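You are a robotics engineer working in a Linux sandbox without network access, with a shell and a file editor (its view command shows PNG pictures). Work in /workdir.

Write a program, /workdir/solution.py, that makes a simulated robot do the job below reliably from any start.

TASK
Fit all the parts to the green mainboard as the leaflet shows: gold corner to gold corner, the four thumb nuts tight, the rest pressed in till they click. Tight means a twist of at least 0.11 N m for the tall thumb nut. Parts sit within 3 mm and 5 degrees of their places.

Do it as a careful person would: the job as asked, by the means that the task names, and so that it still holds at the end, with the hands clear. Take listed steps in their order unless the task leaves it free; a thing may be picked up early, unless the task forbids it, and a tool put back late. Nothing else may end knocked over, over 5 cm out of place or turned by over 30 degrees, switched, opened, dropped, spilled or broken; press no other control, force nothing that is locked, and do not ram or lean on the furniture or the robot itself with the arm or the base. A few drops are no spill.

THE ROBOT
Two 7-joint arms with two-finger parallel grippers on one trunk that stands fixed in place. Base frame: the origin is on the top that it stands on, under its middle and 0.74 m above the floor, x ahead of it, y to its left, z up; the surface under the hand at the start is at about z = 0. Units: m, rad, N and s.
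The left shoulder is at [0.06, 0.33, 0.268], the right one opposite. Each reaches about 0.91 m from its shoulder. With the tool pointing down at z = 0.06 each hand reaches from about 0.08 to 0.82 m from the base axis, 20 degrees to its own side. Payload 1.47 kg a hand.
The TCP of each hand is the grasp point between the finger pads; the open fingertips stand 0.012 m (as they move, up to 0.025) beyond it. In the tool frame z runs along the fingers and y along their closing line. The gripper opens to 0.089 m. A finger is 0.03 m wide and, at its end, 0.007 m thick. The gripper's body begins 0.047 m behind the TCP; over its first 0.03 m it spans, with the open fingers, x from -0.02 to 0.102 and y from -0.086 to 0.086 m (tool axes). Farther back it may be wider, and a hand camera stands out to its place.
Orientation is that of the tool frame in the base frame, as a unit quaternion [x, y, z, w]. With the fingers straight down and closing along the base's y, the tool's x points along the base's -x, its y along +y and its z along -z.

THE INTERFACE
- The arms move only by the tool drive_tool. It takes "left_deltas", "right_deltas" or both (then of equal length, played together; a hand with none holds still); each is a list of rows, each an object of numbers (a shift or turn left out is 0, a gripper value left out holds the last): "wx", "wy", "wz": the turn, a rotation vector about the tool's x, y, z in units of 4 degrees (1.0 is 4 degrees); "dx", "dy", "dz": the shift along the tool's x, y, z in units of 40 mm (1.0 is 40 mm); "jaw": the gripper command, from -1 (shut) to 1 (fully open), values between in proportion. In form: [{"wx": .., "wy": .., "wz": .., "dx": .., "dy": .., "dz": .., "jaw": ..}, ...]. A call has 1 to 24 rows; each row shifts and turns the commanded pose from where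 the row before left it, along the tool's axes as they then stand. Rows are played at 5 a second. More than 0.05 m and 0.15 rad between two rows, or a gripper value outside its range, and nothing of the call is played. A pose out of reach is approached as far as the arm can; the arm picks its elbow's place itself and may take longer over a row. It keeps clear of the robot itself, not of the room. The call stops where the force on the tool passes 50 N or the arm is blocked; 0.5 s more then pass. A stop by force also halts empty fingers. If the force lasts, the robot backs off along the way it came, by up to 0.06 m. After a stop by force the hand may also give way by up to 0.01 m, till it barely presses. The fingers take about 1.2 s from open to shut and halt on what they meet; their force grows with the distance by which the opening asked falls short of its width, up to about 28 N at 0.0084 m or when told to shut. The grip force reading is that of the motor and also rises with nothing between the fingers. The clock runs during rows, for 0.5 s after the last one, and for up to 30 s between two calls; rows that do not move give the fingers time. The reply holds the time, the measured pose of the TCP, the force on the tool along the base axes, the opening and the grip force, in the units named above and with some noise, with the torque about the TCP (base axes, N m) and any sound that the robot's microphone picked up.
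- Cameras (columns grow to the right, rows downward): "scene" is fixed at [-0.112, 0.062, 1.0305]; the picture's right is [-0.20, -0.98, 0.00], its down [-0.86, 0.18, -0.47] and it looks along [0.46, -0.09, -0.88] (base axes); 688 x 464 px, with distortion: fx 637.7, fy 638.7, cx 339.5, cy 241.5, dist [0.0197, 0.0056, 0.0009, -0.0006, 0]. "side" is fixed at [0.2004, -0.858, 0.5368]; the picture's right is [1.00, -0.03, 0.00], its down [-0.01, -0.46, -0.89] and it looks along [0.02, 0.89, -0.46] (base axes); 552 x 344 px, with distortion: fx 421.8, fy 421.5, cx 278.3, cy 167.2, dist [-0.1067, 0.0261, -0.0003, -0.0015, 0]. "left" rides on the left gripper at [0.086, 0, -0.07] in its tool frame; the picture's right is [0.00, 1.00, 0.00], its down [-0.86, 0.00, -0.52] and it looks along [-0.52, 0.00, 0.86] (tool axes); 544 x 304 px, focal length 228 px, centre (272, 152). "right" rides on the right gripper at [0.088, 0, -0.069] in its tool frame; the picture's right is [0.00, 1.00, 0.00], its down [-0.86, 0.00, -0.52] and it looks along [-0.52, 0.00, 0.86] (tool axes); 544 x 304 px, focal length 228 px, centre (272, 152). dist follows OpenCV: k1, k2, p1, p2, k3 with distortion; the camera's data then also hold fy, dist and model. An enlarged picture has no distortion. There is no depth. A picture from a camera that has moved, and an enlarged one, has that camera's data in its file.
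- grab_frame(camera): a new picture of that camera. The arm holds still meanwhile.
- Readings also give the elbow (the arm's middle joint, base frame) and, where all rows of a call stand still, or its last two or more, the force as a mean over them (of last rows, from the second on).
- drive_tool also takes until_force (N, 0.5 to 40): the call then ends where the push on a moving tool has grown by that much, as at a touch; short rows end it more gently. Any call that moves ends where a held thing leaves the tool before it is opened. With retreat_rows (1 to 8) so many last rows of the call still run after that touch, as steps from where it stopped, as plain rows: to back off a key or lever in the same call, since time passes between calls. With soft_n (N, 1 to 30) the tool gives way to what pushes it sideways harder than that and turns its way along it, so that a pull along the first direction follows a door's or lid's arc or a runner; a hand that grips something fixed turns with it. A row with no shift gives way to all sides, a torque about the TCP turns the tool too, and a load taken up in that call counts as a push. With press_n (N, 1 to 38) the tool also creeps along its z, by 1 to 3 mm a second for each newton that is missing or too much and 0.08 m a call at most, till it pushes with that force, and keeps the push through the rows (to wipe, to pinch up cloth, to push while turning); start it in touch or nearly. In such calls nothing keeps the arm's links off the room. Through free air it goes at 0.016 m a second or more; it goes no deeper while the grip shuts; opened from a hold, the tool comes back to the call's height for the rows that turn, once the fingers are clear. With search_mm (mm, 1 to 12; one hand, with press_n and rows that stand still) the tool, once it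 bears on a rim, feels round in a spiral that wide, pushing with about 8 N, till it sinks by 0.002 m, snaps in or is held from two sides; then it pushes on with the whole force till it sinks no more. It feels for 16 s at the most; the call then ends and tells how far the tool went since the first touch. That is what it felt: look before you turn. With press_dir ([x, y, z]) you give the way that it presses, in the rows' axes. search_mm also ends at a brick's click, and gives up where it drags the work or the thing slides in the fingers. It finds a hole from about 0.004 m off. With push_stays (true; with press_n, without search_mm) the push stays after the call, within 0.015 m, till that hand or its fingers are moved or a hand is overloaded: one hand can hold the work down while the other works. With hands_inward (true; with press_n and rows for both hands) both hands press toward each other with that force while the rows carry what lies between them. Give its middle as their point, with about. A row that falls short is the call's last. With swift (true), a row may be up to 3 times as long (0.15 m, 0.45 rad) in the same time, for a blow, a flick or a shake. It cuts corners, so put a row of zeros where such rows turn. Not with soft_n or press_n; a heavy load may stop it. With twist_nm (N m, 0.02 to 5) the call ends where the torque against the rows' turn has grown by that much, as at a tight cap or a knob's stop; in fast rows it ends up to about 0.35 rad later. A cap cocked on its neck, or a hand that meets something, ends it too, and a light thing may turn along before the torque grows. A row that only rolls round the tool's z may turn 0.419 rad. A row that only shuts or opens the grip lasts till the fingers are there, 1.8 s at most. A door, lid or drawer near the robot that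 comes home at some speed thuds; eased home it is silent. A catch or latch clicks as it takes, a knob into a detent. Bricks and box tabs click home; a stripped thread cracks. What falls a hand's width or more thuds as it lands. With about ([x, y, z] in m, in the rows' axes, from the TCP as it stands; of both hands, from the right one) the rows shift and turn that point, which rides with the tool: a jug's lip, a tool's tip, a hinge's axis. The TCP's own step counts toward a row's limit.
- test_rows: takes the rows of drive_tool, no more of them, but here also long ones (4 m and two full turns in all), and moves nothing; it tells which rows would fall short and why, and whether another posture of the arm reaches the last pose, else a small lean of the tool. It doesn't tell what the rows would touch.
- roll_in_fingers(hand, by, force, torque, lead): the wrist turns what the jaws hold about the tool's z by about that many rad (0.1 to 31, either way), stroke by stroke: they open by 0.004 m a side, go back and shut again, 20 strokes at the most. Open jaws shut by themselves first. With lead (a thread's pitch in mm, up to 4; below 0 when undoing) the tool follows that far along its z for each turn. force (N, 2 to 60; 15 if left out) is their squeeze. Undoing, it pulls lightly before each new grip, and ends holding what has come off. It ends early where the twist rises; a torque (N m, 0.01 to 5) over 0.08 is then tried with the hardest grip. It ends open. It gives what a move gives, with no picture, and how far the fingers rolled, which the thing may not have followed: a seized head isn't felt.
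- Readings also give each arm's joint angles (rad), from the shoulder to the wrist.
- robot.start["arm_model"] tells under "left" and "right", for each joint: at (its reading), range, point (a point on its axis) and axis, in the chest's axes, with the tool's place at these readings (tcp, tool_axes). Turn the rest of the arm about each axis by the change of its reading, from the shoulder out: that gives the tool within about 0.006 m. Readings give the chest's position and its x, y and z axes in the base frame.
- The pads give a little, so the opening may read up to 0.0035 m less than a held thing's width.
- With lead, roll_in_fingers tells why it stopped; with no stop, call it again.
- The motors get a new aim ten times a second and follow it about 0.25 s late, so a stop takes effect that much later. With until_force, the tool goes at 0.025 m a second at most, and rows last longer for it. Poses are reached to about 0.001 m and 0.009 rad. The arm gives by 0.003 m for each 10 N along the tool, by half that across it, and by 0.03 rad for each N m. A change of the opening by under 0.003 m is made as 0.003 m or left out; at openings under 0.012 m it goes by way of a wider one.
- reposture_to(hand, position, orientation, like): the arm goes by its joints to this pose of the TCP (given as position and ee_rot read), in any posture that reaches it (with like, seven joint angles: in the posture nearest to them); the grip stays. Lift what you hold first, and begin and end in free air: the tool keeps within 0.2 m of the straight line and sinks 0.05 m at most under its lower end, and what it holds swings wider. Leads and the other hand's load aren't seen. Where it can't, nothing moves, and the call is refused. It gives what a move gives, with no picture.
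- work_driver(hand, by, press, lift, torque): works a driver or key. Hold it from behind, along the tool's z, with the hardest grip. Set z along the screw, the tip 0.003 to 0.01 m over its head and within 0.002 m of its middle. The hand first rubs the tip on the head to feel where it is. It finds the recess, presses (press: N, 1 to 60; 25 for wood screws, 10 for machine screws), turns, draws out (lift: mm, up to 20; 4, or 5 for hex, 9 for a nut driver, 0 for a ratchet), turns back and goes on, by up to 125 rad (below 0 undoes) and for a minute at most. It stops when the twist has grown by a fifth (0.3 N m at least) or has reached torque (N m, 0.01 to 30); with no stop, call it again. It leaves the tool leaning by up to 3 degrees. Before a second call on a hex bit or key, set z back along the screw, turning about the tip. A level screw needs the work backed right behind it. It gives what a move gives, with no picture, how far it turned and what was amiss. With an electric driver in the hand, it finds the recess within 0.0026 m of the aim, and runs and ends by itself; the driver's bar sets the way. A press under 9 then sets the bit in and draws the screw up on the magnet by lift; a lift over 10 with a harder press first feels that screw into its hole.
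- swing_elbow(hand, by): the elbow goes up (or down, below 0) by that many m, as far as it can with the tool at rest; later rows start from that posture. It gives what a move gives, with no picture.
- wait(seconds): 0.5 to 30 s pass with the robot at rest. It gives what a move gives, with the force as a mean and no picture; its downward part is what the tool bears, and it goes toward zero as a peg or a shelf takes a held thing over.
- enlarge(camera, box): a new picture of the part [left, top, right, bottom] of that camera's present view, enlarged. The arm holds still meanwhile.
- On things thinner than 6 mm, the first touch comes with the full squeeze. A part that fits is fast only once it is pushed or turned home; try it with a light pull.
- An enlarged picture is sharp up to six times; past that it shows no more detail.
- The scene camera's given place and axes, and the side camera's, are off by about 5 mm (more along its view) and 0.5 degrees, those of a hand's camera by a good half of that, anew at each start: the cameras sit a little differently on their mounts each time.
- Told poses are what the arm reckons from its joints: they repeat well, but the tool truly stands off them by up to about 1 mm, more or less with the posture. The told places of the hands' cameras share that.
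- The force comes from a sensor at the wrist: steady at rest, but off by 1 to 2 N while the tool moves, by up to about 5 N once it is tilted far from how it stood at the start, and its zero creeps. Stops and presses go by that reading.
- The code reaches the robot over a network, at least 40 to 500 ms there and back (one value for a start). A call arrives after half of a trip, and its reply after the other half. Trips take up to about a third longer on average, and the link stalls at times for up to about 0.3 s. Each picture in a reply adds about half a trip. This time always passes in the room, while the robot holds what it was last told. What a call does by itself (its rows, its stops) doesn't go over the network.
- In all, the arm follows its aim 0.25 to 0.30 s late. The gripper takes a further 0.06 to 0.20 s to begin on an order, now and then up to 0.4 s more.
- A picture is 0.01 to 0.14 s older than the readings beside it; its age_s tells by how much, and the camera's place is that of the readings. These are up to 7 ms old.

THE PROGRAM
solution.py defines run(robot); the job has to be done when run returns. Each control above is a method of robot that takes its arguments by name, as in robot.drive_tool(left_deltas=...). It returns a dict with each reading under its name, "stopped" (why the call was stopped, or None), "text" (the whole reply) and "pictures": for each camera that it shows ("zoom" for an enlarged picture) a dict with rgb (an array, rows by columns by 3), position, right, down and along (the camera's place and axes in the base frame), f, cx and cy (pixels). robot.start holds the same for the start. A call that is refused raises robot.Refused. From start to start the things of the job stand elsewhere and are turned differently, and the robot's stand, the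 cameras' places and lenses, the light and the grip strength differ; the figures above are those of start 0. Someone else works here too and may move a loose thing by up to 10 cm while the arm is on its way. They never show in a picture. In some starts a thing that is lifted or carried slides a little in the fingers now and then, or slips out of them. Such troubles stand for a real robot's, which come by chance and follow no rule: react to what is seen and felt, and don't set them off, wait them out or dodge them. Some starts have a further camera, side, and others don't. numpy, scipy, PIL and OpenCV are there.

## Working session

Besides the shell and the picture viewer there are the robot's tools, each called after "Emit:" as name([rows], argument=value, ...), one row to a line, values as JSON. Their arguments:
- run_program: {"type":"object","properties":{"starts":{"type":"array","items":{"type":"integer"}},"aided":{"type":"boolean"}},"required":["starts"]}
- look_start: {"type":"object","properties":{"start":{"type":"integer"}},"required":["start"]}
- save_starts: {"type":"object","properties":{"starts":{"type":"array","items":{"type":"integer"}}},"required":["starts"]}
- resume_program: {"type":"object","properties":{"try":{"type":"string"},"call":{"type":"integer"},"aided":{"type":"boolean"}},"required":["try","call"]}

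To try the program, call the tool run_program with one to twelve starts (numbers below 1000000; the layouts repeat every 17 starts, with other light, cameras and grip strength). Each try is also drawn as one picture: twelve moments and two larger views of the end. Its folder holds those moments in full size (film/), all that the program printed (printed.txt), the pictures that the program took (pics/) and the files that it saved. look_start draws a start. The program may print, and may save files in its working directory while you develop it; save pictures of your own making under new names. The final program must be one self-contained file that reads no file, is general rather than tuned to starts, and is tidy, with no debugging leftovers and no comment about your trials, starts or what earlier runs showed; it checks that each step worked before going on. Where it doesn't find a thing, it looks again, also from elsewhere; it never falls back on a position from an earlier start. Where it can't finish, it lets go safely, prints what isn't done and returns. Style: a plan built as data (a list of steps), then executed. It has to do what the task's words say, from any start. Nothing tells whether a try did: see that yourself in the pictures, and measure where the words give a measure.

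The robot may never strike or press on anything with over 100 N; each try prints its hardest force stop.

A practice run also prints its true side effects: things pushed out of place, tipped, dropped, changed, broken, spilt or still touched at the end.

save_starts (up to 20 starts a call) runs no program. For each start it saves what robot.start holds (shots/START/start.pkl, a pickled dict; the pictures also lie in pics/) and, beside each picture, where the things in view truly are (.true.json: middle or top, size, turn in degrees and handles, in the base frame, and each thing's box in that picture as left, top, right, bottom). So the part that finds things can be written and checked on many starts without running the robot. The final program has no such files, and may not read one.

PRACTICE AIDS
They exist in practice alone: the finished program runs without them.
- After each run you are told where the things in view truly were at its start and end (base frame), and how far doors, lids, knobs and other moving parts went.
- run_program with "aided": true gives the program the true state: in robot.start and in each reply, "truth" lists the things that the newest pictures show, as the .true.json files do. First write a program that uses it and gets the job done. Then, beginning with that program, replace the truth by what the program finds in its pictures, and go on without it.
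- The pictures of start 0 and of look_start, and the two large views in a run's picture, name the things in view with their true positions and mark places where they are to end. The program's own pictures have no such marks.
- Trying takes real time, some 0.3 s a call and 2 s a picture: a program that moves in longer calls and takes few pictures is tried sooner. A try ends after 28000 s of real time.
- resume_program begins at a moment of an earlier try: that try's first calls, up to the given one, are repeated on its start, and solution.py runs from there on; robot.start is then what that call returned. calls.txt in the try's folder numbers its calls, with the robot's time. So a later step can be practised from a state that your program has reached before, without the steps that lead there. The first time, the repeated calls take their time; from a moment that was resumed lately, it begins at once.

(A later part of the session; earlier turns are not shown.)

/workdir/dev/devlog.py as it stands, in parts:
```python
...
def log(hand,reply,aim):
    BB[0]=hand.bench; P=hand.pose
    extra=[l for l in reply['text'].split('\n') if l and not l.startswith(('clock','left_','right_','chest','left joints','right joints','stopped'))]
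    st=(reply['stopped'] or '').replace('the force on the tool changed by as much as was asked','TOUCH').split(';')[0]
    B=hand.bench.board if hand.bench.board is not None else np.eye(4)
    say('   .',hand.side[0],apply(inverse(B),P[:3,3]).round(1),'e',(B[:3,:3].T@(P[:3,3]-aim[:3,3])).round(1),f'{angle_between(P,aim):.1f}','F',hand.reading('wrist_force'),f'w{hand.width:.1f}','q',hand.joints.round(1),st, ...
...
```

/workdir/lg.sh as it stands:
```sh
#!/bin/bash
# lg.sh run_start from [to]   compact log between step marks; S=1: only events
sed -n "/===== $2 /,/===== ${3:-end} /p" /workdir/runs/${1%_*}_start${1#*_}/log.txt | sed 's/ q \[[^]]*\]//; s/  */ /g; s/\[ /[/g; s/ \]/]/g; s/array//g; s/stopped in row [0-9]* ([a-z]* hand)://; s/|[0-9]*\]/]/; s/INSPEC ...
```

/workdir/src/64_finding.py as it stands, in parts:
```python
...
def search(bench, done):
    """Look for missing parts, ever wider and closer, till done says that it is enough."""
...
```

```bash
cd /workdir; S=1 W=190 ./lg.sh 021_52 9 11 | grep -v SIGHT | tail -n +22 | head -50; echo; for s in 51 52 53 54 56 57 59 61 62 63; do echo == $s; grep -E "PIN memory" runs/021_start$s/log.txt | sed 's/.*-> //; s/  */ /g' | awk '{printf "%s ", $0; if (NR%3==0) print ""}' | head -4; echo; done
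```

```text
[1693]  r [-54.8 -38.3 113.4] F [-0.7 0.5 0.7] w6.6  TOUCH 
[1693] DOWN [0.33 32.97 0.64] [-56.7 -38.2 62.2] r[-0.1 -0.6 -0.2] 5.699999999999999
[1695]  r [-56.3 -38.8 113.3] F [-0.6 0.3 0.8] w7.3  TOUCH 
[1698]  r [-58.4 -38 112.5] F [-0.2 0 1.3] w7.3  TOUCH 
[1699] PUSHED False [8.31 32.18 1.59]
[1699] INSP 0.42 0.44 [1.53 -0.07 -1.98] [1.44 3.53 -0.34] [-64.3 -40.9 63.3] r[-3.4 0.1 0.3] 160
[1705] INSP 0.60 0.62 [-1.49 -0.33 3.24] [-3.06 -4.8 0.6] [-66.1 -34.3 35.4] r[4.6 4.8 -0.5] 162
[1709]  r [-60.3 -36.9 90] F [-0.5 2.1 -0.3] w6.6  TOUCH 
[1711]  r [-60 -37.5 90.9] F [-0.6 1.4 -0.2] w6.6  TOUCH 
[1713]  r [-60 -37.9 91.6] F [-0.4 2.1 -0.4] w6.6  TOUCH 
[1714]  r [-60 -38 91.4] F [-0.7 2.9 -0.3] w6.6  TOUCH 
[1717]  r [-60.5 -37.6 86.3] F [-0.6 1.9 1] w6.6  TOUCH 
[1717] DOWN [7.52 4.61 2.87] [-64.5 -37.3 33.8] r[0.8 2.7 -0.2] 5.699999999999999
[1717] PUSHED False [7.52 4.61 2.87]
[1717] INSP 0.69 0.68 [0.18 0.37 1.56] [-0.22 -1.24 0.12] [-65.1 -36.7 32.3] r[2.1 3 -0.4] 164
[1721] CHECK memory stick 0.53 [-57.1 -38.9 29.1] r[0.2 -0.5 -0] [0.93 -0.11 0.54] False 166
[1734]  r [-57 -37.8 85.3] F [-0.8 0.7 0.9] w0.0  TOUCH 
[1737]  r [-56.5 -38.1 85.3] F [-0.6 1.1 0.6] w0.0  TOUCH 
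[1741]  r [-56.5 -38 85.3] F [-1.1 0.6 1.1] w0.0  TOUCH 
[1746]  r [-56.5 -37.9 85.5] F [-0.8 0.3 0.9] w0.0  TOUCH 
[1746] PRESSED False [0.07 0.48 -0.13]
[1751] CHECK memory stick 0.47 [-56.3 -38.3 29.6] r[-0.2 -1.5 -0.4] [0.76 0.35 1.58] False 168
[1751] ===== 10 clock 1751.2 pic 168 call 619
[1760] PIN memory stick -> 0.71 [-248.2 -48 12] r[0.1 0.5 -0]
[1760] PIN graphics card -> 0.46 [-244 50.8 10.3] r[0.3 -0.9 -0.1]
[1760] PICK right c1.9 ['Site', 'Site'] tilt 1/0 6.8 [18.8, 15.8] [0 0 27]
[1769] CONFIRM 0.91 [0.91 0.99 0.87] [-0.36 -1.19 0.08]
[1784] INSP 0.69 0.70 [-0.07 -1.05 -0.25] [1.82 0.01 0.3] [-82.8 -38 70.1] r[-0.1 1.7 -0.2] 173
[1789] INSP 0.70 0.70 [-0.05 -0.23 -0.24] [0.42 -0.3 0.03] [-81.9 -37.8 39.4] r[-0.2 0.3 -0.2] 175
[1795]  r [-81 -37.7 87.2] F [-0.2 0.5 0.3] w6.6  TOUCH 
[1795] DOWN [0.64 6.08 0.48] [-81.6 -38.1 35.3] r[-0.2 0.1 0.4] 5.699999999999999
[1798]  r [-81.1 -38.5 86.8] F [-0.3 1.6 0.5] w6.6  TOUCH 
[1802]  r [-81.2 -38 86.3] F [-0.8 0.4 0.8] w7.3  TOUCH 
[1802] PUSHED False [1.06 5.18 0.3]
[1802] INSP 0.45 0.57 [0.01 -0.72 -0.93] [-7.76 -0.24 -0] [-78.3 -38.3 35.4] r[-0.1 -7.5 -0.1] 177
[1807] INSP 0.64 0.64 [-0.06 0.28 0.68] [-2.22 -0.06 0.27] [-79.7 -37.8 38.1] r[0.1 -2.1 -0.4] 179
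[1812]  r [-76.5 -38.1 83.9] F [-1.1 0.7 -0.3] w7.3  TOUCH 
[1812] DOWN [0.48 3.2 0.38] [-80.5 -38.1 32.4] r[0.2 -0.3 -0.1] 5.699999999999999
[1816]  r [-75.8 -38 82.1] F [-1.3 0.1 1.2] w7.3  TOUCH 
[1820]  r [-76.2 -37.9 80.6] F [-0.2 1.8 -1.7] w7.3  TOUCH heard: snap
[1820] PUSHED True [0.17 -0.04 0.68]
[1823] CHECK memory stick 0.65 [-80.7 -38.3 29] r[0 -0.1 0.2] [0.46 -0.22 0.24] True 181
[1823] ===== 11 clock 1823.0 pic 181 call 660

== 51
0.66 [-247.3 -47. 11.7] r[-0. 0.3 0.1] 0.61 [-163.3 -48.2 13.5] r[-0. 0.1 0. ] 0.53 [-190.9 -48.2 13.3] r[ 0.1 -0.3 0. ] 
0.56 [-192.1 -48. 13.5] r[-0.1 2.2 -0.1] 0.56 [-219.1 -48.4 14.3] r[-0.7 0.4 0.2] 0.57 [-220.1 -47.5 13. ] r[ 0.3 2.1 -0. ] 
0.58 [-247.3 -47.8 13.5] r[-0.4 0.8 0.3] 0.50 [-255.5 -50.2 10.8] r[-3.1 13.3 0.4] 0.52 [-219.5 -47.6 14.3] r[-0.1 -0.3 -0.2] 
0.56 [-218.4 -47.6 13.2] r[-0.3 -1.1 0. ] 
== 52
0.64 [-247.1 -48.6 11.8] r[0.1 0.5 0.1] 0.65 [-163.6 -47.7 12.4] r[ 0.8 0.8 -0.2] 0.62 [-191.7 -47.7 12.7] r[ 0.2 0.9 -0.1] 
0.67 [-191.2 -47.8 13.8] r[ 0.3 0.9 -0. ] 0.62 [-219.1 -47.8 14. ] r[ 0.2 0.9 -0. ] 0.69 [-220. -48.1 12.1] r[ 0.1 0.6 -0. ] 
0.63 [-248.2 -47.9 11.9] r[ 0.3 0.9 -0.1] 0.71 [-248.2 -48. 12. ] r[ 0.1 0.5 -0. ] 0.51 [-55.2 -37.7 30. ] r[ 0.2 -3. -0. ] 
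0.47 [-84.9 -35.6 30.4] r[ 0.1 3.8 -0.6] 
== 53
0.59 [-163. -47.8 12.7] r[ 0.1 0.8 -0. ] 0.66 [-190.8 -47.9 13. ] r[ 0. 0.4 -0.1] 0.63 [-190.6 -47.7 13.2] r[-0. -0. 0.] 
0.59 [-218.6 -47.7 13. ] r[-0.1 0.3 0. ] 0.64 [-219.1 -47.6 12.3] r[ 0.1 1. -0.2] 0.62 [-247. -47.6 12.1] r[ 0.2 0.4 -0.1] 
0.61 [-243.4 -47.7 14.1] r[-0.1 -5. -0. ] 0.56 [-113.7 -36.9 38.2] r[ 0.4 59.4 -0.3] 0.11 [330.2 -17.7 2.8] r[ 21.9 2.7 -177.7] 
0.11 [331.2 -49.2 1.6] r[-23. 1. 178.1] 0.60 [ 200.3 -136.6 13.4] r[-117.7 -1.2 -118.8] 
== 54
0.68 [-247. -48.7 12.3] r[0.2 0. 0.2] 0.47 [-162.2 -48.8 13. ] r[ 0.2 -1.8 0.2] 0.58 [-191.2 -48.5 13.4] r[-0.1 -0.3 0.1] 
0.53 [-41.7 -38.3 47.1] r[ -1.7 -110.7 -1.3] 0.48 [-215.1 -47.7 15.1] r[ 0.4 -6.9 -0.3] 0.51 [-246.5 -48. 15.6] r[0. 0. 0.] 
0.51 [-191.3 -47.8 15. ] r[ 0.6 0.4 -0.1] 0.61 [-192.1 -48.3 13.4] r[ 0.1 1.5 -0.1] 0.58 [206.5 2. 14. ] r[-39.6 83.3 39.5] 
0.66 [-247.5 -48.2 13.5] r[ 0. 0.5 -0.1] 0.56 [-33.5 -38.7 41.6] r[ 0.4 99.7 -1.3] 0.52 [-65.5 -37.5 48.6] r[ -1.5 -120. -1.2] 

== 56
0.65 [-246.7 -48.3 13.5] r[ 0.7 -0.1 0.4] 0.59 [-163. -47.8 12.5] r[ 0.4 1.1 -0. ] 0.64 [-190.5 -48.1 13. ] r[0. 0.2 0. ] 
0.65 [-190.3 -48.2 12.3] r[ 0.2 -0.3 -0.1] 0.62 [-221.6 -48.3 12. ] r[0. 5.2 0. ] 0.66 [-218.9 -48.3 11.9] r[ 0.1 0.5 -0. ] 
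0.63 [-247.1 -48.4 11.6] r[ 0.3 0.4 -0.2] 0.61 [-246.3 -48.9 12.8] r[-0. -0.5 -0. ] 
== 57
0.68 [-247. -48.2 12. ] r[0.3 1.3 0.1] 0.59 [-162.8 -48. 12. ] r[ 0. 0.4 -0. ] 0.51 [-190.8 -41.8 11.9] r[ 0.2 0.3 -0.1] 
0.60 [-187. -47.4 12.3] r[ 0.1 -6. -0. ] 0.60 [-223.6 -48.5 11.5] r[0.1 8.6 0.1] 0.67 [-219.1 -48.2 11.6] r[-0. 0.5 0. ] 
0.62 [-247.2 -48.4 11.6] r[-0. 0.2 -0. ] 0.64 [-246.8 -48.1 12.9] r[ 0.3 0.8 -0.2] 
== 59
0.68 [-247.1 -47.4 11.5] r[-0.2 0.4 0.1] 0.52 [-214.9 -47.9 14.5] r[-0.5 -5.8 0.1] 0.55 [-189.8 -46.9 12.6] r[-0.2 -1. 0.2] 
0.64 [-246.4 -46.6 11.6] r[-0.2 -0.1 0. ] 0.60 [-190.8 -47.3 12. ] r[ 0. 0.1 -0. ] 0.61 [-162.8 -47.2 12.3] r[0. 0.1 0. ] 
0.63 [-162.8 -47.4 12. ] r[0.1 0.3 0. ] 0.63 [-246.6 -47.4 13.1] r[-0. -0.1 0.1] 
== 61
0.67 [-247.1 -47.5 11.8] r[-0.2 -0. -0.3] 0.61 [-247.7 -46.6 11.1] r[ 0.2 0.1 -0.1] 0.40 [-223.5 -52.6 11. ] r[ 0.5 6.9 -0.1] 
0.53 [-159.4 -48. 11.7] r[ 0.1 -6.3 0.1] 0.63 [-193. -46.8 10.9] r[ 0.8 1.8 -0.6] 0.64 [-191.3 -47.1 12.3] r[0.1 0.3 0. ] 
0.54 [-215.1 -47.5 12.4] r[-0.5 -7.5 -0. ] 0.60 [-219.1 -47.7 12.9] r[-0.3 0.2 0.2] 
== 62
0.62 [-246.7 -47.1 12.2] r[-0.2 0.6 0.1] 0.66 [-162.9 -48.2 12.4] r[-0. 0.5 0.1] 0.63 [-190.9 -48.2 12.4] r[-0.2 0.5 0.1] 
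0.67 [-191. -48.2 12.3] r[ 0. 0.6 -0. ] 0.64 [-219.1 -48.3 12.3] r[-0.2 0.7 0.1] 0.69 [-219.5 -47.9 11.8] r[ 0.2 0.6 -0.1] 
0.66 [-247.7 -48. 11.6] r[ 0.1 0.6 -0.1] 0.62 [-247.1 -47.9 13.4] r[-0. 0.3 -0.2] 
== 63
0.63 [-247.3 -47.6 14.1] r[ 0.8 -0.8 0.6] 0.65 [-163.2 -47.4 11.1] r[ 0.2 0.5 -0.1] 0.60 [-191.1 -48.2 11.1] r[-0.1 0. -0.1] 
0.58 [-191.2 -47.7 11.7] r[0.2 3.1 0. ] 0.59 [-222.5 -48.2 10.5] r[-0.1 5.1 0.1] 0.51 [-246.7 -46.7 14.9] r[ 0.8 -0.1 -0.3] 
0.52 [-219.1 -47.4 14.3] r[ 0.1 0.2 -0.1] 0.67 [-219.5 -48.1 11.5] r[ 0. 0.3 -0. ] 0.64 [-247.4 -47.9 11.2] r[ 0.3 0.4 -0.2] 
0.62 [-246.7 -48. 12.3] r[-0.1 -0. 0.1] 
```

```bash
cd /workdir; cat src/30_vision.py
```

```text
# ---------------------------------------------------------------------------
# Pictures, and fitting solid models to them
# ---------------------------------------------------------------------------

# For each colour: its hue and the tolerance on that, then its range of saturation and of brightness.
COLOURS = {
    "red": (357, 16, 0.42, 1.1, 0.06, 1.1), "orange": (24, 9, 0.45, 1.1, 0.20, 1.1),
    "copper": (21, 16, 0.22, 1.1, 0.08, 1.1), "gold": (40, 14, 0.26, 1.1, 0.13, 1.1),
    "yellow": (49, 9, 0.42, 1.1, 0.20, 1.1), "green": (135, 35, 0.20, 1.1, 0.06, 1.1),
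    "blue": (218, 16, 0.46, 1.1, 0.06, 1.1), "purple": (263, 20, 0.31, 1.1, 0.12, 1.1),
    "white": (0, 360, -0.1, 0.22, 0.34, 1.1), "metal": (0, 360, -0.1, 0.24, 0.16, 1.1),
    "black": (0, 360, -0.1, 1.1, -0.1, 0.29)}
SQUARE = np.ones((3, 3), np.uint8)


def likeness(hsv, colour):
    """How well each pixel agrees with the named colour, from 0 to 1."""
    hue, tolerance, dull, vivid, dark, bright = COLOURS[colour]
    h, s, v = np.moveaxis(hsv, -1, 0)
    margins = ((tolerance - np.abs((h - hue + 180) % 360 - 180)) / 8, (s - dull) / 0.12,
               (vivid - s) / 0.12, (v - dark) / 0.1, (bright - v) / 0.1)
    return np.clip(0.5 + np.minimum.reduce(margins), 0, 1)


def slopes(rgb, blur):
    """The colour gradients of a picture, scaled so that its grain stays under about 1."""
    tone = cv2.GaussianBlur((rgb.astype(np.float32) / 255) ** 0.75, (0, 0), blur)
    gx, gy = cv2.Sobel(tone, -1, 1, 0), cv2.Sobel(tone, -1, 0, 1)
    size = np.sqrt(dot(gx[::3, ::3], gx[::3, ::3]) + dot(gy[::3, ::3], gy[::3, ::3]))
    grain = 2.2 * np.percentile(np.r_[size[size > 0], 0], 30) + 0.012
    return gx / grain, gy / grain


def sample(image, pixels):
    pixels = pixels.astype(np.float32)
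    return cv2.remap(image, pixels[..., 0], pixels[..., 1], cv2.INTER_LINEAR)


def hidden(points, eye, things):
    """Whether any of the posed shapes stands between each point and the eye."""
    result, middle = np.zeros(len(points), bool), points.mean(0)
    if things:
        sight = eye - middle
        towards = np.array([T[:3, :3] @ shape.centre + T[:3, 3] for shape, T in things]) - middle
        aside = towards - np.clip(towards @ sight / (sight @ sight), 0, 1)[:, None] * sight
        for (shape, T), room in zip(things, length(aside) - length(points - middle).max()):
            if room < shape.radius:
                result |= shape.hides((points - T[:3, 3]) @ T[:3, :3], (eye - T[:3, 3]) @ T[:3, :3])
    return result


class View:
    """A picture without distortion; T is its camera's pose (x right, y down, z ahead)."""

    def __init__(self, rgb, T, f, cx, cy):
        self.rgb, self.T, self.f, self.c = np.ascontiguousarray(rgb), T, f, np.array([cx, cy])
        self.size = np.array(rgb.shape[1::-1])
        self.screens = []

    @property
    def eye(self):
        return self.T[:3, 3]

    @cached_property
    def slopes(self):
        return slopes(self.rgb, 1.1)

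    @cached_property
    def hsv(self):
        return cv2.cvtColor(cv2.GaussianBlur(self.rgb.astype(np.float32) / 255, (0, 0), 1.0),
                            cv2.COLOR_RGB2HSV)

    def project(self, points):
        q = (points - self.eye) @ self.T[:3, :3]
        return self.c + self.f * q[..., :2] / np.maximum(q[..., 2:], 1.0)

    def cast(self, points, z):
        """Where the lines of sight through the points meet the level z."""
        rays = points - self.eye
        return self.eye + rays * ((z - self.eye[2]) / rays[..., 2:])

    def scale(self, point):
        """Pixels for each mm at that point."""
        return self.f / max((point - self.eye) @ self.T[:3, 2], 1.0)

    def shows(self, points, others=()):
        """Whether each point is in the picture, and not behind a gripper or one of the others."""
        uv = self.project(points)
        seen = ((uv > 3) & (uv < self.size - 4)).all(-1)
        if seen.any():
            lifted = (points + 1.5 * unit(self.eye - points))[seen]
            seen[seen] = ~hidden(lifted, self.eye, (*self.screens, *others))
        return seen

    def looks(self, points, colour):
        """How well the picture agrees with the colour at each point."""
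        columns, rows = np.clip(self.project(points), 0, self.size - 1).round().astype(int).T
        return likeness(self.hsv[rows, columns], colour)

    def edge_strength(self, pixels, normals):
        """How strong an edge with these normals is at these pixels (n by m by 2)."""
        gx, gy = (sample(g, pixels) for g in self.slopes)
        nx, ny = normals.astype(np.float32).T[:, :, None, None]
        across, along = gx * nx + gy * ny, gy * nx - gx * ny
        return length(across) - 1.2 * length(along)


class Tracing:
    """The edges of a shape that a picture should show, and where it does show edges."""

    def __init__(self, view, shape, T, others, most):
        local, tangent, weight = shape.outline(apply(inverse(T), view.eye), most)
        points = apply(T, local)
        self.view, self.scale = view, view.scale(apply(T, shape.centre))
        along = view.project(apply(T, local + tangent)) - view.project(points)
        weight = weight * np.minimum(length(along) / self.scale, 1)
        keep = view.shows(points, others) & (weight > 0.1)
        self.local, self.tangent, self.weight = local[keep], tangent[keep], weight[keep]
        self.whole = weight.sum() + 1e-9

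    def match(self, T, reach):
        """For each point the best edge within reach: its offset, quality and plane of sight."""
        view, sigma = self.view, max(reach * self.scale, 1.5)
        if not len(self.local):
            return np.zeros(0), np.zeros(0), np.zeros((0, 3))
        uv = view.project(apply(T, self.local))
        along = unit(view.project(apply(T, self.local + self.tangent)) - uv)
        normal = along[:, ::-1] * [-1, 1]
        stride = max(1.0, sigma / 6)
        n = int(np.ceil(2.2 * sigma / stride))
        steps = np.arange(-n, n + 1) * stride
        line = uv[:, None] + steps[:, None] * normal[:, None]
        g = sum(view.edge_strength(line + s * along[:, None], normal) for s in (-1.5, 1.5)) / 2
        inner = g[:, 1:-1]
        peak = (inner >= g[:, :-2]) & (inner > g[:, 2:]) & (inner > 0.7)
        worth = peak * np.sqrt(np.clip(inner, 0, 30)) * np.exp(-0.5 * (steps[1:-1] / sigma) ** 2)
        rows, best = np.arange(len(g)), worth.argmax(1) + 1
        a, b, c = g[rows, best - 1], g[rows, best], g[rows, best + 1]
        between = np.clip(0.5 * (a - c) / np.minimum(a - 2 * b + c, -1e-6), -0.5, 0.5)
        offset = steps[best] + stride * between
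        quality = peak[rows, best - 1] * np.clip((b - 0.4) / 2.0, 0, 1)
        planes = unit(np.c_[view.f * normal, dot(view.c - uv, normal) - offset])
        return offset, quality, planes @ view.T[:3, :3].T

    def agreement(self, T):
        """The weighted number of points that lie on an edge."""
        offset, quality, _ = self.match(T, 0.5)
        near = np.exp(-0.5 * (offset / max(0.5 * self.scale, 1.1)) ** 2)
        return (self.weight * quality * near).sum()


def fit(shape, T, views, spread, reaches=(2.0, 1.2, 0.7, 0.4), others=(), pivot=None, most=260):
    """Move the shape from T till its edges lie on those of the pictures.

    Spread is how far it is likely to be off, in mm and degrees, along the pivot's axes.
    """
    pivot = pose(None, apply(T, shape.centre)) if pivot is None else pivot
    from_pivot, axes = inverse(pivot) @ T, pivot[:3, :3]
    stiffness = 1 / (np.asarray(spread) * np.repeat([1, np.pi / 180], 3)) ** 2
    v, traced = np.zeros(6), np.full(6, np.inf)
    for reach in reaches:
        if np.abs((v - traced) * np.repeat([1, 50], 3)).max() > 3:
            tracings, traced = [Tracing(view, shape, T, others, most) for view in views], v
        matches = [tracing.match(T, reach) for tracing in tracings]
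        for _ in range(2):
            H, g = np.diag(stiffness), stiffness * v
            for t, (_, quality, planes) in zip(tracings, matches):
                points = apply(T, t.local)
                miss = dot(points - t.view.eye, planes)
                J = np.c_[planes @ axes, np.cross(points - apply(pivot, v[:3]), planes) @ axes]
                noise = max(0.2, 0.5 / t.scale)
                w = 40 * t.weight * quality / t.whole / noise ** 2 / (1 + (2 * miss / reach) ** 2)
                H, g = H + (J.T * w) @ J, g + (J.T * w) @ miss
            v = v - np.linalg.solve(H, g)
            T = pivot @ step_pose(v) @ from_pivot
    return T


def judge(shape, T, views, others=()):
    """How well the pictures bear out the shape at T: by edges, by colours, and the share seen."""
    edges, colours, seen = np.zeros(2), np.zeros(2), 0.0
    for view in views:
        tracing = Tracing(view, shape, T, others, 300)
        edges += tracing.agreement(T), tracing.weight.sum()
        seen += tracing.weight.sum() / tracing.whole / len(views)
        points, names, weight = shape.patches(apply(inverse(T), view.eye), 150)
        points = apply(T, points)
        weight = weight * view.shows(points, others)
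        for name in set(names):
            k = names == name
            colours += weight[k] @ view.looks(points[k], name), weight[k].sum()
    return edges[0] / (edges[1] + 1), colours[0] / (colours[1] + 0.5), seen


def merit(shape, T, views, others=()):
    """The judgement as one number: 0 for nothing there, 1 for a perfect match.

    A pose that would explain only a small patch of the pictures counts for less.
    """
    edges, colours, seen = judge(shape, T, views, others)
    bulk = np.mean([shape.bulk(apply(inverse(T), view.eye)) for view in views])
    return edges * np.sqrt(colours) * min(1.0, seen / 0.6) * bulk


class Chart:
    """A picture redrawn on a level square, for trying a shape at all its cells at once."""

    def __init__(self, view, centre, half, pitch):
        self.view, self.centre, self.pitch = view, np.asarray(centre, float), pitch
        self.middle = int(half / pitch)
        x, y = np.meshgrid(*[np.arange(-self.middle, self.middle + 1) * pitch] * 2)
        grid = self.centre + np.stack([x, y, 0 * x], -1)
        blur = 0.4 * pitch * view.scale(self.centre) + 0.1
        rgb = sample(cv2.GaussianBlur(view.rgb, (0, 0), blur), view.project(grid))
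        self.hsv = cv2.cvtColor(rgb.astype(np.float32) / 255, cv2.COLOR_RGB2HSV)
        gx, gy = slopes(rgb, 0.6)
        xx, xy, yy = dot(gx, gx), dot(gx, gy), dot(gy, gy)
        size = np.sqrt(xx + yy)
        self.angle = np.arctan2(2 * xy, xx - yy) / 2
        self.strength = np.clip((size - 1) / 4, 0, 1) * (size > 0.8 * cv2.dilate(size, SQUARE))
        self.ground = view.cast(grid[::2, ::2], 0)
        self.shown = np.ones(self.ground.shape[:2], bool)
        self.cover([])

    def cover(self, things):
        """Leave out what these things hide."""
        self.shown &= self.view.shows(self.ground, things)
        self.open = cv2.erode(cv2.resize(self.shown.astype(np.uint8), self.angle.shape), SQUARE)
        self.layers = {}
        return self

    def cells(self, points):
        flat = self.view.cast(points, self.centre[2]) - self.centre
        return np.round(np.clip(flat[:, :2] / self.pitch, -9999, 9999)).astype(np.int32)

    def layer(self, key):
        """The evidence at each cell for a colour, or for an edge in one of eight directions."""
        if key not in self.layers:
            if key in COLOURS:
                layer = np.where(self.open, likeness(self.hsv, key), 0.2) - 0.5
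            else:
                along = np.maximum(np.cos(2 * self.angle - key * np.pi / 4), 0) ** 2
                along = (along * self.strength * self.open).astype(np.float32)
                wide = cv2.dilate(along, SQUARE)
                layer = 0.3 * along + 0.7 * wide - 0.5 * cv2.blur(wide, (11, 11))
            self.layers[key] = layer.astype(np.float32)
        return self.layers[key]

    def total(self, cells, keys, weights):
        """For each cell, the weighted sum of the keyed layers at these offsets from it."""
        n = len(self.open)
        result = np.zeros((n, n), np.float32)
        weights = weights / (weights.sum() + 1e-9)
        for (x, y), key, w in zip(cells.tolist(), keys.tolist(), weights.tolist()):
            if max(abs(x), abs(y)) < n:
                to = result[max(-y, 0):n - max(y, 0), max(-x, 0):n - max(x, 0)]
                layer = self.layer(key)[max(y, 0):n + min(y, 0), max(x, 0):n + min(x, 0)]
                cv2.scaleAdd(layer, w, to, to)
        return result

    def places(self, shape, T, count=1, detail=70):
        """Slide the shape over the level from T; the scores and poses of its best places."""
        eye, level = apply(inverse(T), self.view.eye), self.centre[2]
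        local, tangent, weight = shape.outline(eye, detail)
        a, b = (self.view.cast(apply(T, p), level) for p in (local, local + tangent))
        across = np.round(np.arctan2((b - a)[:, 0], (a - b)[:, 1]) * 8 / np.pi).astype(int) % 8
        weight = weight * np.minimum(length(b - a), 1)
        score = self.total(self.cells(a), across, weight)
        points, names, weight = shape.patches(eye, detail // 2)
        score += 0.5 * self.total(self.cells(apply(T, points)), names, weight)
        score *= shape.bulk(eye)
        depth = (apply(T, shape.centre) - self.view.eye)[2] / (level - self.view.eye[2])
        found = []
        for _ in range(count):
            _, best, _, cell = cv2.minMaxLoc(score)
            found.append((best, shift(*(np.array(cell) - self.middle) * self.pitch * depth) @ T))
            cv2.circle(score, cell, int(0.3 * shape.radius / self.pitch), -1, -1)
        return found

    def search(self, shape, poses, count=1, detail=70):
        """The best places for all of the poses, the best first."""
        return sorted((place for T in poses for place in self.places(shape, T, count, detail)),
                      key=lambda place: -place[0])
```

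```bash
cd /workdir; cat show.py; python show.py 021_52 133 134 137 136
```

```text
"""show.py run_start n[:size] ... : pictures with overlay of the parts as known after it"""
exec(open('lib.py').read())
d='runs/%s_start%s'%tuple(sys.argv[1].split('_')); ims=[]
for a in sys.argv[2:]:
    if '_' in a: d='runs/%s_start%s'%tuple(a.split('_')); continue
    n=int(a.rstrip('o')); v=pic(d,n)
    try: s=pic(d,n+1).d['state'] if a.endswith('oo') else v.d['state']
    except IndexError: s=v.d['state']
    im=overlay(v,[(KINDS[k].shape,T,(0,255,255) if i is None else (255,0,255),150) for k,T,i in s['parts']] if a.endswith('o') else [],r=9)
    im=cv2.resize(im,(544,round(544*im.shape[0]/im.shape[1])))[:340]; im=cv2.copyMakeBorder(im,0,340-im.shape[0],0,0,0) if 'scene' in ''.join(sys.argv) else im[:304]
    ims.append(label(im,d[5:]+' '+v.name))
while len(ims)%3 and len(ims)>3: ims.append(0*ims[0])
cv2.imwrite('v/a.png',np.vstack([np.hstack(ims[i:i+3]) for i in range(0,len(ims),3)]))
```

View /workdir/v/a.png

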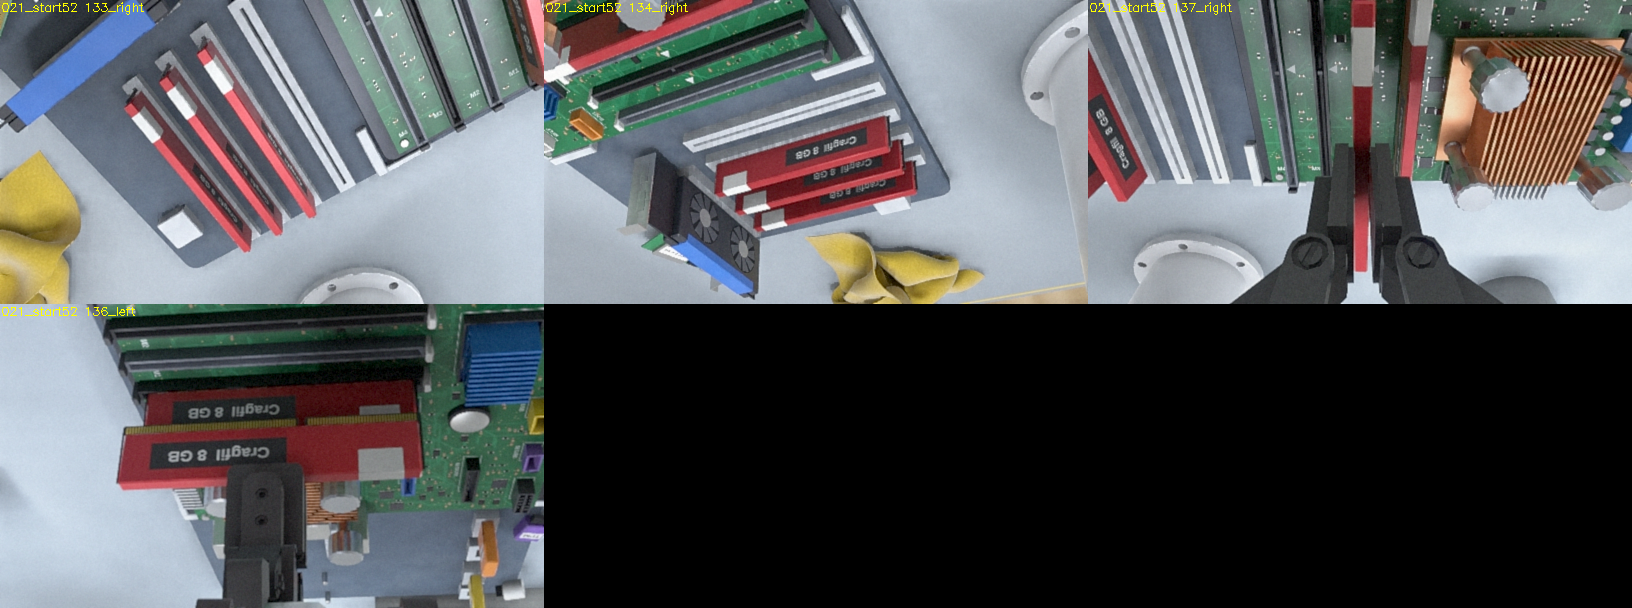

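```bash
cd /workdir; python - <<'E'
import re,glob,collections
import numpy as np
D=collections.defaultdict(list)
for f in sorted(glob.glob('runs/021_start*/log.txt')):
    L=open(f).read().splitlines()
    last={}
    for l in L:
        m=re.search(r'PIN ([a-z ]+?) \[.*-> ([\d.]+) \[([^\]]*)\] r\[([^\]]*)\]',l)
        if m: last[m[1]]=(float(m[2]),np.array(m[3].split(),float),np.array(m[4].split(),float)); first=last.setdefault('_first',m[1])
        if 'PICK' in l:
            k=last.get('_first')
            if k:
                s,p,r=last[k]
                D[k].append(f"{f[14:16]} {s:.2f} {p.round(1).tolist()} r{r.round(0).astype(int).tolist()} | "+re.sub(r'\s+',' ',l.split('PICK')[1]).replace("'Site', 'Site'",'SS').replace("'Site', 'Sharing'",'SH'))
            last={}
        if 'SETBACK' in l or '=====' in l: last={}
for k in ('processor','licence key','boot module','graphics card','network card','security module','beeper'):
    print(k)
    for x in D[k]: print('  ',re.sub(r'(\.\d)\d+',r'\1',x)[:150])
E
```

```text
processor
   51 0.6 [-290.2, -78.6, 22.3] r[1, 0, -90] |  right c3.5 [SS] tilt 15/15 38.0 [50.0, 47.0] [-7.6 0. 4.5]
   52 0.5 [-289.9, -80.8, 21.4] r[0, 2, 0] |  left c3.6 [SS] tilt 15/15 38.0 [45.0, 47.0] [ 0. -7.6 4.5]
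   52 0.7 [34.4, -162.5, -0.3] r[0, 0, 0] |  left c5.6 [SS] tilt 15/15 38.0 [50.0, 47.0] [ 0. -7.6 5.5]
   54 0.6 [-289.8, -80.5, 22.1] r[-1, 0, -90] |  right c3.9 [SS] tilt 15/15 38.0 [45.0, 47.0] [ 0. -7.6 4.5]
   56 0.5 [-289.1, -80.6, 22.0] r[0, 0, 0] |  right c3.8 [SS] tilt 15/15 38.0 [45.0, 47.0] [ 0. -7.6 4.5]
   57 0.6 [-289.5, -80.1, 21.8] r[0, 0, 0] |  right c3.8 [SS] tilt 15/15 38.0 [45.0, 47.0] [ 0. -7.6 4.5]
   59 0.5 [-290.0, -79.1, 21.8] r[1, 0, -90] |  right c3.5 [SS] tilt 15/15 38.0 [50.0, 47.0] [-7.6 0. 4.5]
   61 0.5 [-290.6, -79.1, 22.2] r[0, -1, 0] |  right c3.5 [SS] tilt 16/15 38.0 [50.0, 47.0] [7.6 0. 4.5]
   62 0.6 [-289.6, -79.2, 21.7] r[0, 2, -1] |  left c3.6 [SS] tilt 15/15 38.0 [45.0, 47.0] [ 0. -7.6 4.5]
   63 0.5 [-289.8, -79.8, 22.7] r[2, -1, 0] |  right c3.9 [SS] tilt 12/15 38.0 [45.0, 47.0] [ 0. -7.6 4.5]
licence key
   51 0.5 [261.6, 84.1, 11.6] r[1, -1, -180] |  right c0.6 [SS] tilt 1/0 9.0 [21.0, 18.0] [-0. 0. 31.8]
   52 0.5 [260.4, 85.4, 11.3] r[0, 1, -178] |  right c0.7 [SS] tilt 1/0 9.0 [21.0, 18.0] [-0. 0. 31.8]
   53 0.5 [261.1, 84.9, 10.8] r[1, 0, 180] |  right c0.7 [SS] tilt 1/0 9.0 [21.0, 18.0] [-0. 0. 31.8]
   54 0.4 [261.7, 85.6, 11.5] r[-2, -1, 178] |  right c0.7 [SS] tilt 1/0 9.0 [21.0, 18.0] [-0. 0. 31.8]
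   56 0.5 [260.6, 85.2, 11.0] r[1, 0, 179] |  right c0.7 [SS] tilt 1/0 9.0 [21.0, 18.0] [-0. 0. 31.8]
   57 0.5 [261.3, 85.1, 11.5] r[1, 0, -180] |  right c0.7 [SS] tilt 1/0 9.0 [21.0, 18.0] [-0. 0. 31.8]
   59 0.5 [261.8, 83.7, 10.8] r[2, 1, -177] |  right c0.6 [SS] tilt 1/0 9.0 [21.0, 18.0] [-0. 0. 31.8]
   61 0.5 [262.0, 84.2, 11.7] r[-2, 0, 178] |  right c0.7 [SS] tilt 1/0 9.0 [21.0, 18.0] [-0. 0. 31.8]
   62 0.5 [261.1, 84.7, 10.5] r[-1, 0, 179] |  right c0.7 [SS] tilt 1/0 9.0 [21.0, 18.0] [-0. 0. 31.8]
   63 0.5 [261.1, 84.3, 12.0] r[-1, 1, 179] |  right c0.7 [SS] tilt 1/0 9.0 [21.0, 18.0] [-0. 0. 31.8]
boot module
   51 0.5 [174.6, 84.7, 11.8] r[4, 1, -179] |  right c0.6 [SS] tilt 3/0 9.0 [21.0, 18.0] [-0. 0. 26.2]
   52 0.5 [170.4, 85.5, 10.8] r[6, 0, 179] |  right c0.6 [SS] tilt 4/0 9.0 [21.0, 18.0] [-0. 0. 26.2]
   53 0.5 [173.7, 85.8, 11.1] r[-1, -2, 179] |  right c0.6 [SS] tilt 2/0 9.0 [21.0, 18.0] [-0. 0. 26.2]
   54 0.4 [171.8, 85.4, 11.5] r[-3, 1, -179] |  right c0.7 [SS] tilt 2/0 9.0 [21.0, 18.0] [-0. 0. 26.2]
   56 0.5 [172.7, 85.2, 12.1] r[0, 1, 180] |  right c0.6 [SS] tilt 1/0 9.0 [21.0, 18.0] [-0. 0. 26.2]
   57 0.5 [173.8, 86.5, 10.9] r[-2, -4, 179] |  right c0.6 [SS] tilt 3/0 9.0 [21.0, 18.0] [-0. 0. 26.2]
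   59 0.6 [171.5, 84.3, 10.6] r[3, -1, 178] |  right c0.6 [SS] tilt 2/0 9.0 [21.0, 18.0] [-0. 0. 26.2]
   61 0.6 [173.7, 84.0, 11.6] r[2, -1, -180] |  right c0.6 [SS] tilt 2/0 9.0 [21.0, 18.0] [-0. 0. 26.2]
   62 0.5 [173.4, 85.8, 11.0] r[-2, -3, 179] |  right c0.6 [SS] tilt 3/0 9.0 [21.0, 18.0] [-0. 0. 26.2]
   63 0.5 [173.5, 85.7, 11.6] r[-2, -3, 179] |  right c0.6 [SS] tilt 3/0 9.0 [21.0, 18.0] [-0. 0. 26.2]
graphics card
   51 0.5 [-242.9, 50.2, 12.9] r[0, 0, 0] |  left c1.1 [SS] tilt 0/0 15.0 [27.0, 24.0] [ 1.5 0. 46.6]
   52 0.4 [-244.5, 50.7, 12.1] r[0, 0, 0] |  left c1.2 [SS] tilt 1/0 15.0 [27.0, 24.0] [ 1.5 0. 46.6]
   53 0.5 [-244.2, 49.4, 12.2] r[0, 0, 0] |  right c1.3 [SS] tilt 0/0 15.0 [27.0, 24.0] [ 1.5 0. 46.6]
   54 0.5 [-244.3, 49.1, 12.8] r[0, 0, 0] |  right c1.3 [SS] tilt 0/0 15.0 [27.0, 24.0] [ 1.5 0. 46.6]
   56 0.5 [-243.6, 49.0, 12.3] r[0, 0, 0] |  left c1.4 [SS] tilt 0/0 15.0 [27.0, 24.0] [ 1.5 0. 46.6]
   57 0.5 [-243.0, 49.2, 11.6] r[0, -1, 0] |  right c1.2 [SS] tilt 1/0 15.0 [27.0, 24.0] [ 1.5 0. 46.6]
   59 0.4 [-243.7, 50.7, 11.8] r[0, 0, 0] |  left c1.1 [SS] tilt 0/0 15.0 [27.0, 24.0] [ 1.5 0. 46.6]
   61 0.4 [-244.1, 50.0, 13.0] r[0, 0, 0] |  left c1.1 [SS] tilt 1/0 15.0 [27.0, 24.0] [ 1.5 0. 46.6]
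   62 0.6 [-270.9, 119.5, 20.0] r[36, -110, -95] |  left c5.3 [SH] tilt 12/90 62.0 [74.0, 72.0] [36. -7. 31.]
   63 0.4 [-243.6, 49.3, 13.0] r[-1, 0, 0] |  left c1.3 [SS] tilt 1/0 15.0 [27.0, 24.0] [ 1.5 0. 46.6]
network card
   51 0.6 [-318.3, 124.9, 15.4] r[59, 76, 62] |  left c8.7 [SH] tilt 3/90 43.9 [55.9, 53.9] [-37.2 -3. 29.4]
   52 0.6 [-285.6, 91.2, 15.1] r[22, -116, -115] |  left c9.8 ['Site'] tilt 0/90 51.4 [63.4] [ 0. -3. 25.7]
   52 0.6 [266.1, 30.1, 16.1] r[78, -53, -53] |  right c9.6 [SH] tilt 15/90 43.9 [50.9, 53.9] [-29.2 -1. 29.4]
   53 0.6 [-308.9, 157.6, 7.9] r[76, 19, 14] |  left c5.5 [SH] tilt 15/90 43.9 [55.9, 53.9] [-35.6 -7. 29.4]
   54 0.5 [-234.2, 95.9, 12.4] r[0, 0, 0] |  left c1.0 [SS] tilt 0/0 10.0 [22.0, 19.0] [ 4.8 0. 35.8]
   56 0.5 [-233.9, 95.4, 12.0] r[0, 0, 0] |  left c1.0 [SS] tilt 0/0 10.0 [22.0, 19.0] [ 4.8 0. 35.8]
   57 0.5 [-234.0, 95.9, 12.1] r[0, 0, 0] |  left c1.0 [SS] tilt 0/0 10.0 [22.0, 19.0] [ 4.8 0. 35.8]
   59 0.6 [-269.7, 112.4, 18.8] r[14, -132, -104] |  left c7.9 [SH] tilt 17/90 43.9 [55.9, 53.9] [-42. 1. 29.4]
   61 0.6 [-247.2, 137.0, 13.7] r[-92, 9, -30] |  left c9.4 ['Site'] tilt 2/90 51.4 [63.4] [ 6.8 3. 25.7]
   62 0.6 [-182.9, 105.0, 21.9] r[11, 136, 103] |  left c16.2 ['Site'] tilt 27/96 46.2 [50.2] [-21.3 2. 30.4]
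   62 0.6 [276.5, -22.9, 27.7] r[72, -91, -70] |  right c7.9 [SH] tilt 14/90 43.9 [55.9, 53.9] [-37.2 -2. 29.4]
   63 0.6 [-307.5, 132.7, 15.1] r[83, 38, 38] |  left c10.5 ['Site'] tilt 1/90 51.4 [63.4] [-20.4 -4. 25.7]
security module
   51 0.5 [263.2, 104.0, 15.3] r[22, -109, -104] |  right c9.6 ['Site'] tilt 16/75 18.7 [30.7] [ 0. -1. 19.]
   51 0.5 [239.9, -53.2, 15.9] r[88, 30, 29] |  left c5.1 [SH] tilt 2/90 18.7 [30.7, 28.7] [ 0. -2. -0.2]
   52 0.5 [164.3, 123.8, 15.2] r[76, 59, 58] |  right c5.0 [SH] tilt 1/90 18.7 [30.7, 28.7] [ 0. -3. -0.2]
   53 0.6 [251.2, 71.6, 15.0] r[90, 6, 10] |  left c9.6 ['Site'] tilt 2/90 18.7 [30.7] [ 0. -2. 19.]
   53 0.6 [208.4, 57.8, 14.6] r[90, 7, 9] |  left c5.8 [SH] tilt 2/90 18.7 [30.7, 28.7] [ 0. -2. 2.2]
   54 0.5 [224.1, 44.5, 14.2] r[11, -119, -127] |  left c15.7 ['Site'] tilt 32/119 23.2 [35.2] [-2.9 6. 33.0]
   54 0.6 [232.2, -47.3, 16.9] r[88, 36, 37] |  left c5.6 [SH] tilt 3/90 18.7 [30.7, 28.7] [ 0. -3. -0.2]
   56 0.5 [182.3, 62.4, 15.0] r[80, -52, -56] |  left c10.9 ['Site'] tilt 4/90 18.7 [25.7] [ 0. -1. 31.]
   56 0.6 [182.4, 62.1, 16.0] r[81, -53, -54] |  left c10.6 ['Site'] tilt 2/90 18.7 [25.7] [ 0. -2. 28.6]
   56 0.6 [223.9, 3.2, 15.7] r[53, -87, -85] |  left c5.5 [SH] tilt 2/90 18.7 [25.7, 28.7] [ 0. -2. -0.2]
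   57 0.6 [272.8, 128.0, 13.1] r[40, 121, 92] |  right c6.8 [SH] tilt 1/105 18.7 [30.7, 28.7] [ 0. -1. 2.2]
   59 0.5 [301.6, 149.2, 1.2] r[60, -6, -7] |  right c12.0 ['Site'] tilt 19/66 29.2 [41.2] [-1.4 -2. 20.9]
   59 0.6 [254.9, 18.0, 15.9] r[87, -28, -22] |  left c5.3 [SH] tilt 3/90 18.7 [30.7, 28.7] [ 0. -2. -0.2]
   61 0.6 [164.8, 120.1, 18.2] r[-1, 153, 91] |  left c6.7 [SH] tilt 31/150 18.7 [30.7, 28.7] [ 0. 11. 19.]
   62 0.7 [264.5, 51.9, 14.7] r[85, -36, -36] |  left c5.9 [SH] tilt 1/90 18.7 [30.7, 28.7] [ 0. -2. 7.]
   63 0.6 [245.4, 55.4, 16.3] r[89, 19, 24] |  left c5.8 [SH] tilt 2/90 18.7 [30.7, 28.7] [ 0. -3. 7.]
beeper
   51 0.6 [179.4, 129.8, 18.2] r[48, -81, 56] |  right c6.4 [SH] tilt 17/105 16.0 [28.0, 26.0] [-6.4 0. -2. ]
   52 0.6 [299.6, 107.1, 18.4] r[-60, -70, -52] |  right c10.1 ['Site'] tilt 22/90 22.0 [29.0] [ 2. 12. 11.]
   52 0.6 [247.5, 8.8, 18.4] r[56, 92, 104] |  left c7.0 [SH] tilt 5/90 16.0 [28.0, 26.0] [-0.8 -3.0 -2. ]
   53 0.7 [303.2, 85.4, 12.3] r[1, 2, -148] |  right c0.8 [SS] tilt 2/0 16.0 [28.0, 25.0] [-0. 0. 10.]
   54 0.5 [321.3, 182.9, 8.0] r[67, -86, 96] |  right c10.7 ['Site'] tilt 12/90 22.0 [34.0] [ 1. 7. 11.]
   54 0.6 [249.4, -48.9, 19.4] r[25, -94, 66] |  left c7.4 [SH] tilt 13/90 16.0 [28.0, 26.0] [-3.0 0.8 -2. ]
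   54 0.6 [185.9, -71.5, 18.2] r[-23, -89, -37] |  left c9.3 [SH] tilt 15/75 16.0 [28.0, 26.0] [ 1.5 0.4 -5. ]
   54 0.6 [174.0, -80.0, 19.6] r[-80, -48, 10] |  left c9.6 ['Site'] tilt 13/105 16.0 [28.0] [-0.8 1.3 19. ]
   54 0.6 [246.9, -48.3, 18.1] r[3, -113, 121] |  left c11.0 [SH] tilt 12/75 16.0 [28.0, 26.0] [ 0.4 -1.5 -5. ]
   56 0.5 [174.1, 111.0, 18.3] r[-41, -82, -27] |  right c9.5 ['Site'] tilt 6/90 22.0 [34.0] [-3. 8. 11.]
   56 0.7 [210.1, 31.3, 17.3] r[-69, -61, -64] |  left c8.2 [SH] tilt 9/90 16.0 [28.0, 26.0] [-1.6 0. -5. ]
   57 0.6 [182.4, 114.5, 17.9] r[-35, -82, -21] |  left c9.3 ['Site'] tilt 16/75 16.0 [28.0] [-3.2 0. 13. ]
   57 0.6 [253.0, 1.9, 18.5] r[-35, -84, -22] |  left c6.2 [SH] tilt 9/90 16.0 [28.0, 26.0] [-3.2 0. -2. ]
   59 0.7 [302.6, 83.4, 12.2] r[0, -1, -121] |  right c0.6 [SS] tilt 1/0 16.0 [28.0, 25.0] [-0. 0. 10.]
   61 0.7 [303.1, 83.5, 12.3] r[0, -1, -136] |  right c0.6 [SS] tilt 1/0 16.0 [28.0, 25.0] [-0. 0. 8.5]
   61 0.8 [-100.2, 94.1, 37.6] r[1, 7, -141] |  left c1.1 [SS] tilt 6/0 16.0 [28.0, 25.0] [-0. 0. 8.5]
   62 0.6 [327.3, 25.4, 18.1] r[-31, -86, -19] |  left c4.8 [SS] tilt 61/30 16.0 [28.0, 25.0] [ 9.6 -0. 7. ]
   63 0.6 [288.9, 27.9, 18.0] r[104, -41, 117] |  left c6.9 [SH] tilt 7/90 16.0 [28.0, 26.0] [-3.0 0.8 -2. ]
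```

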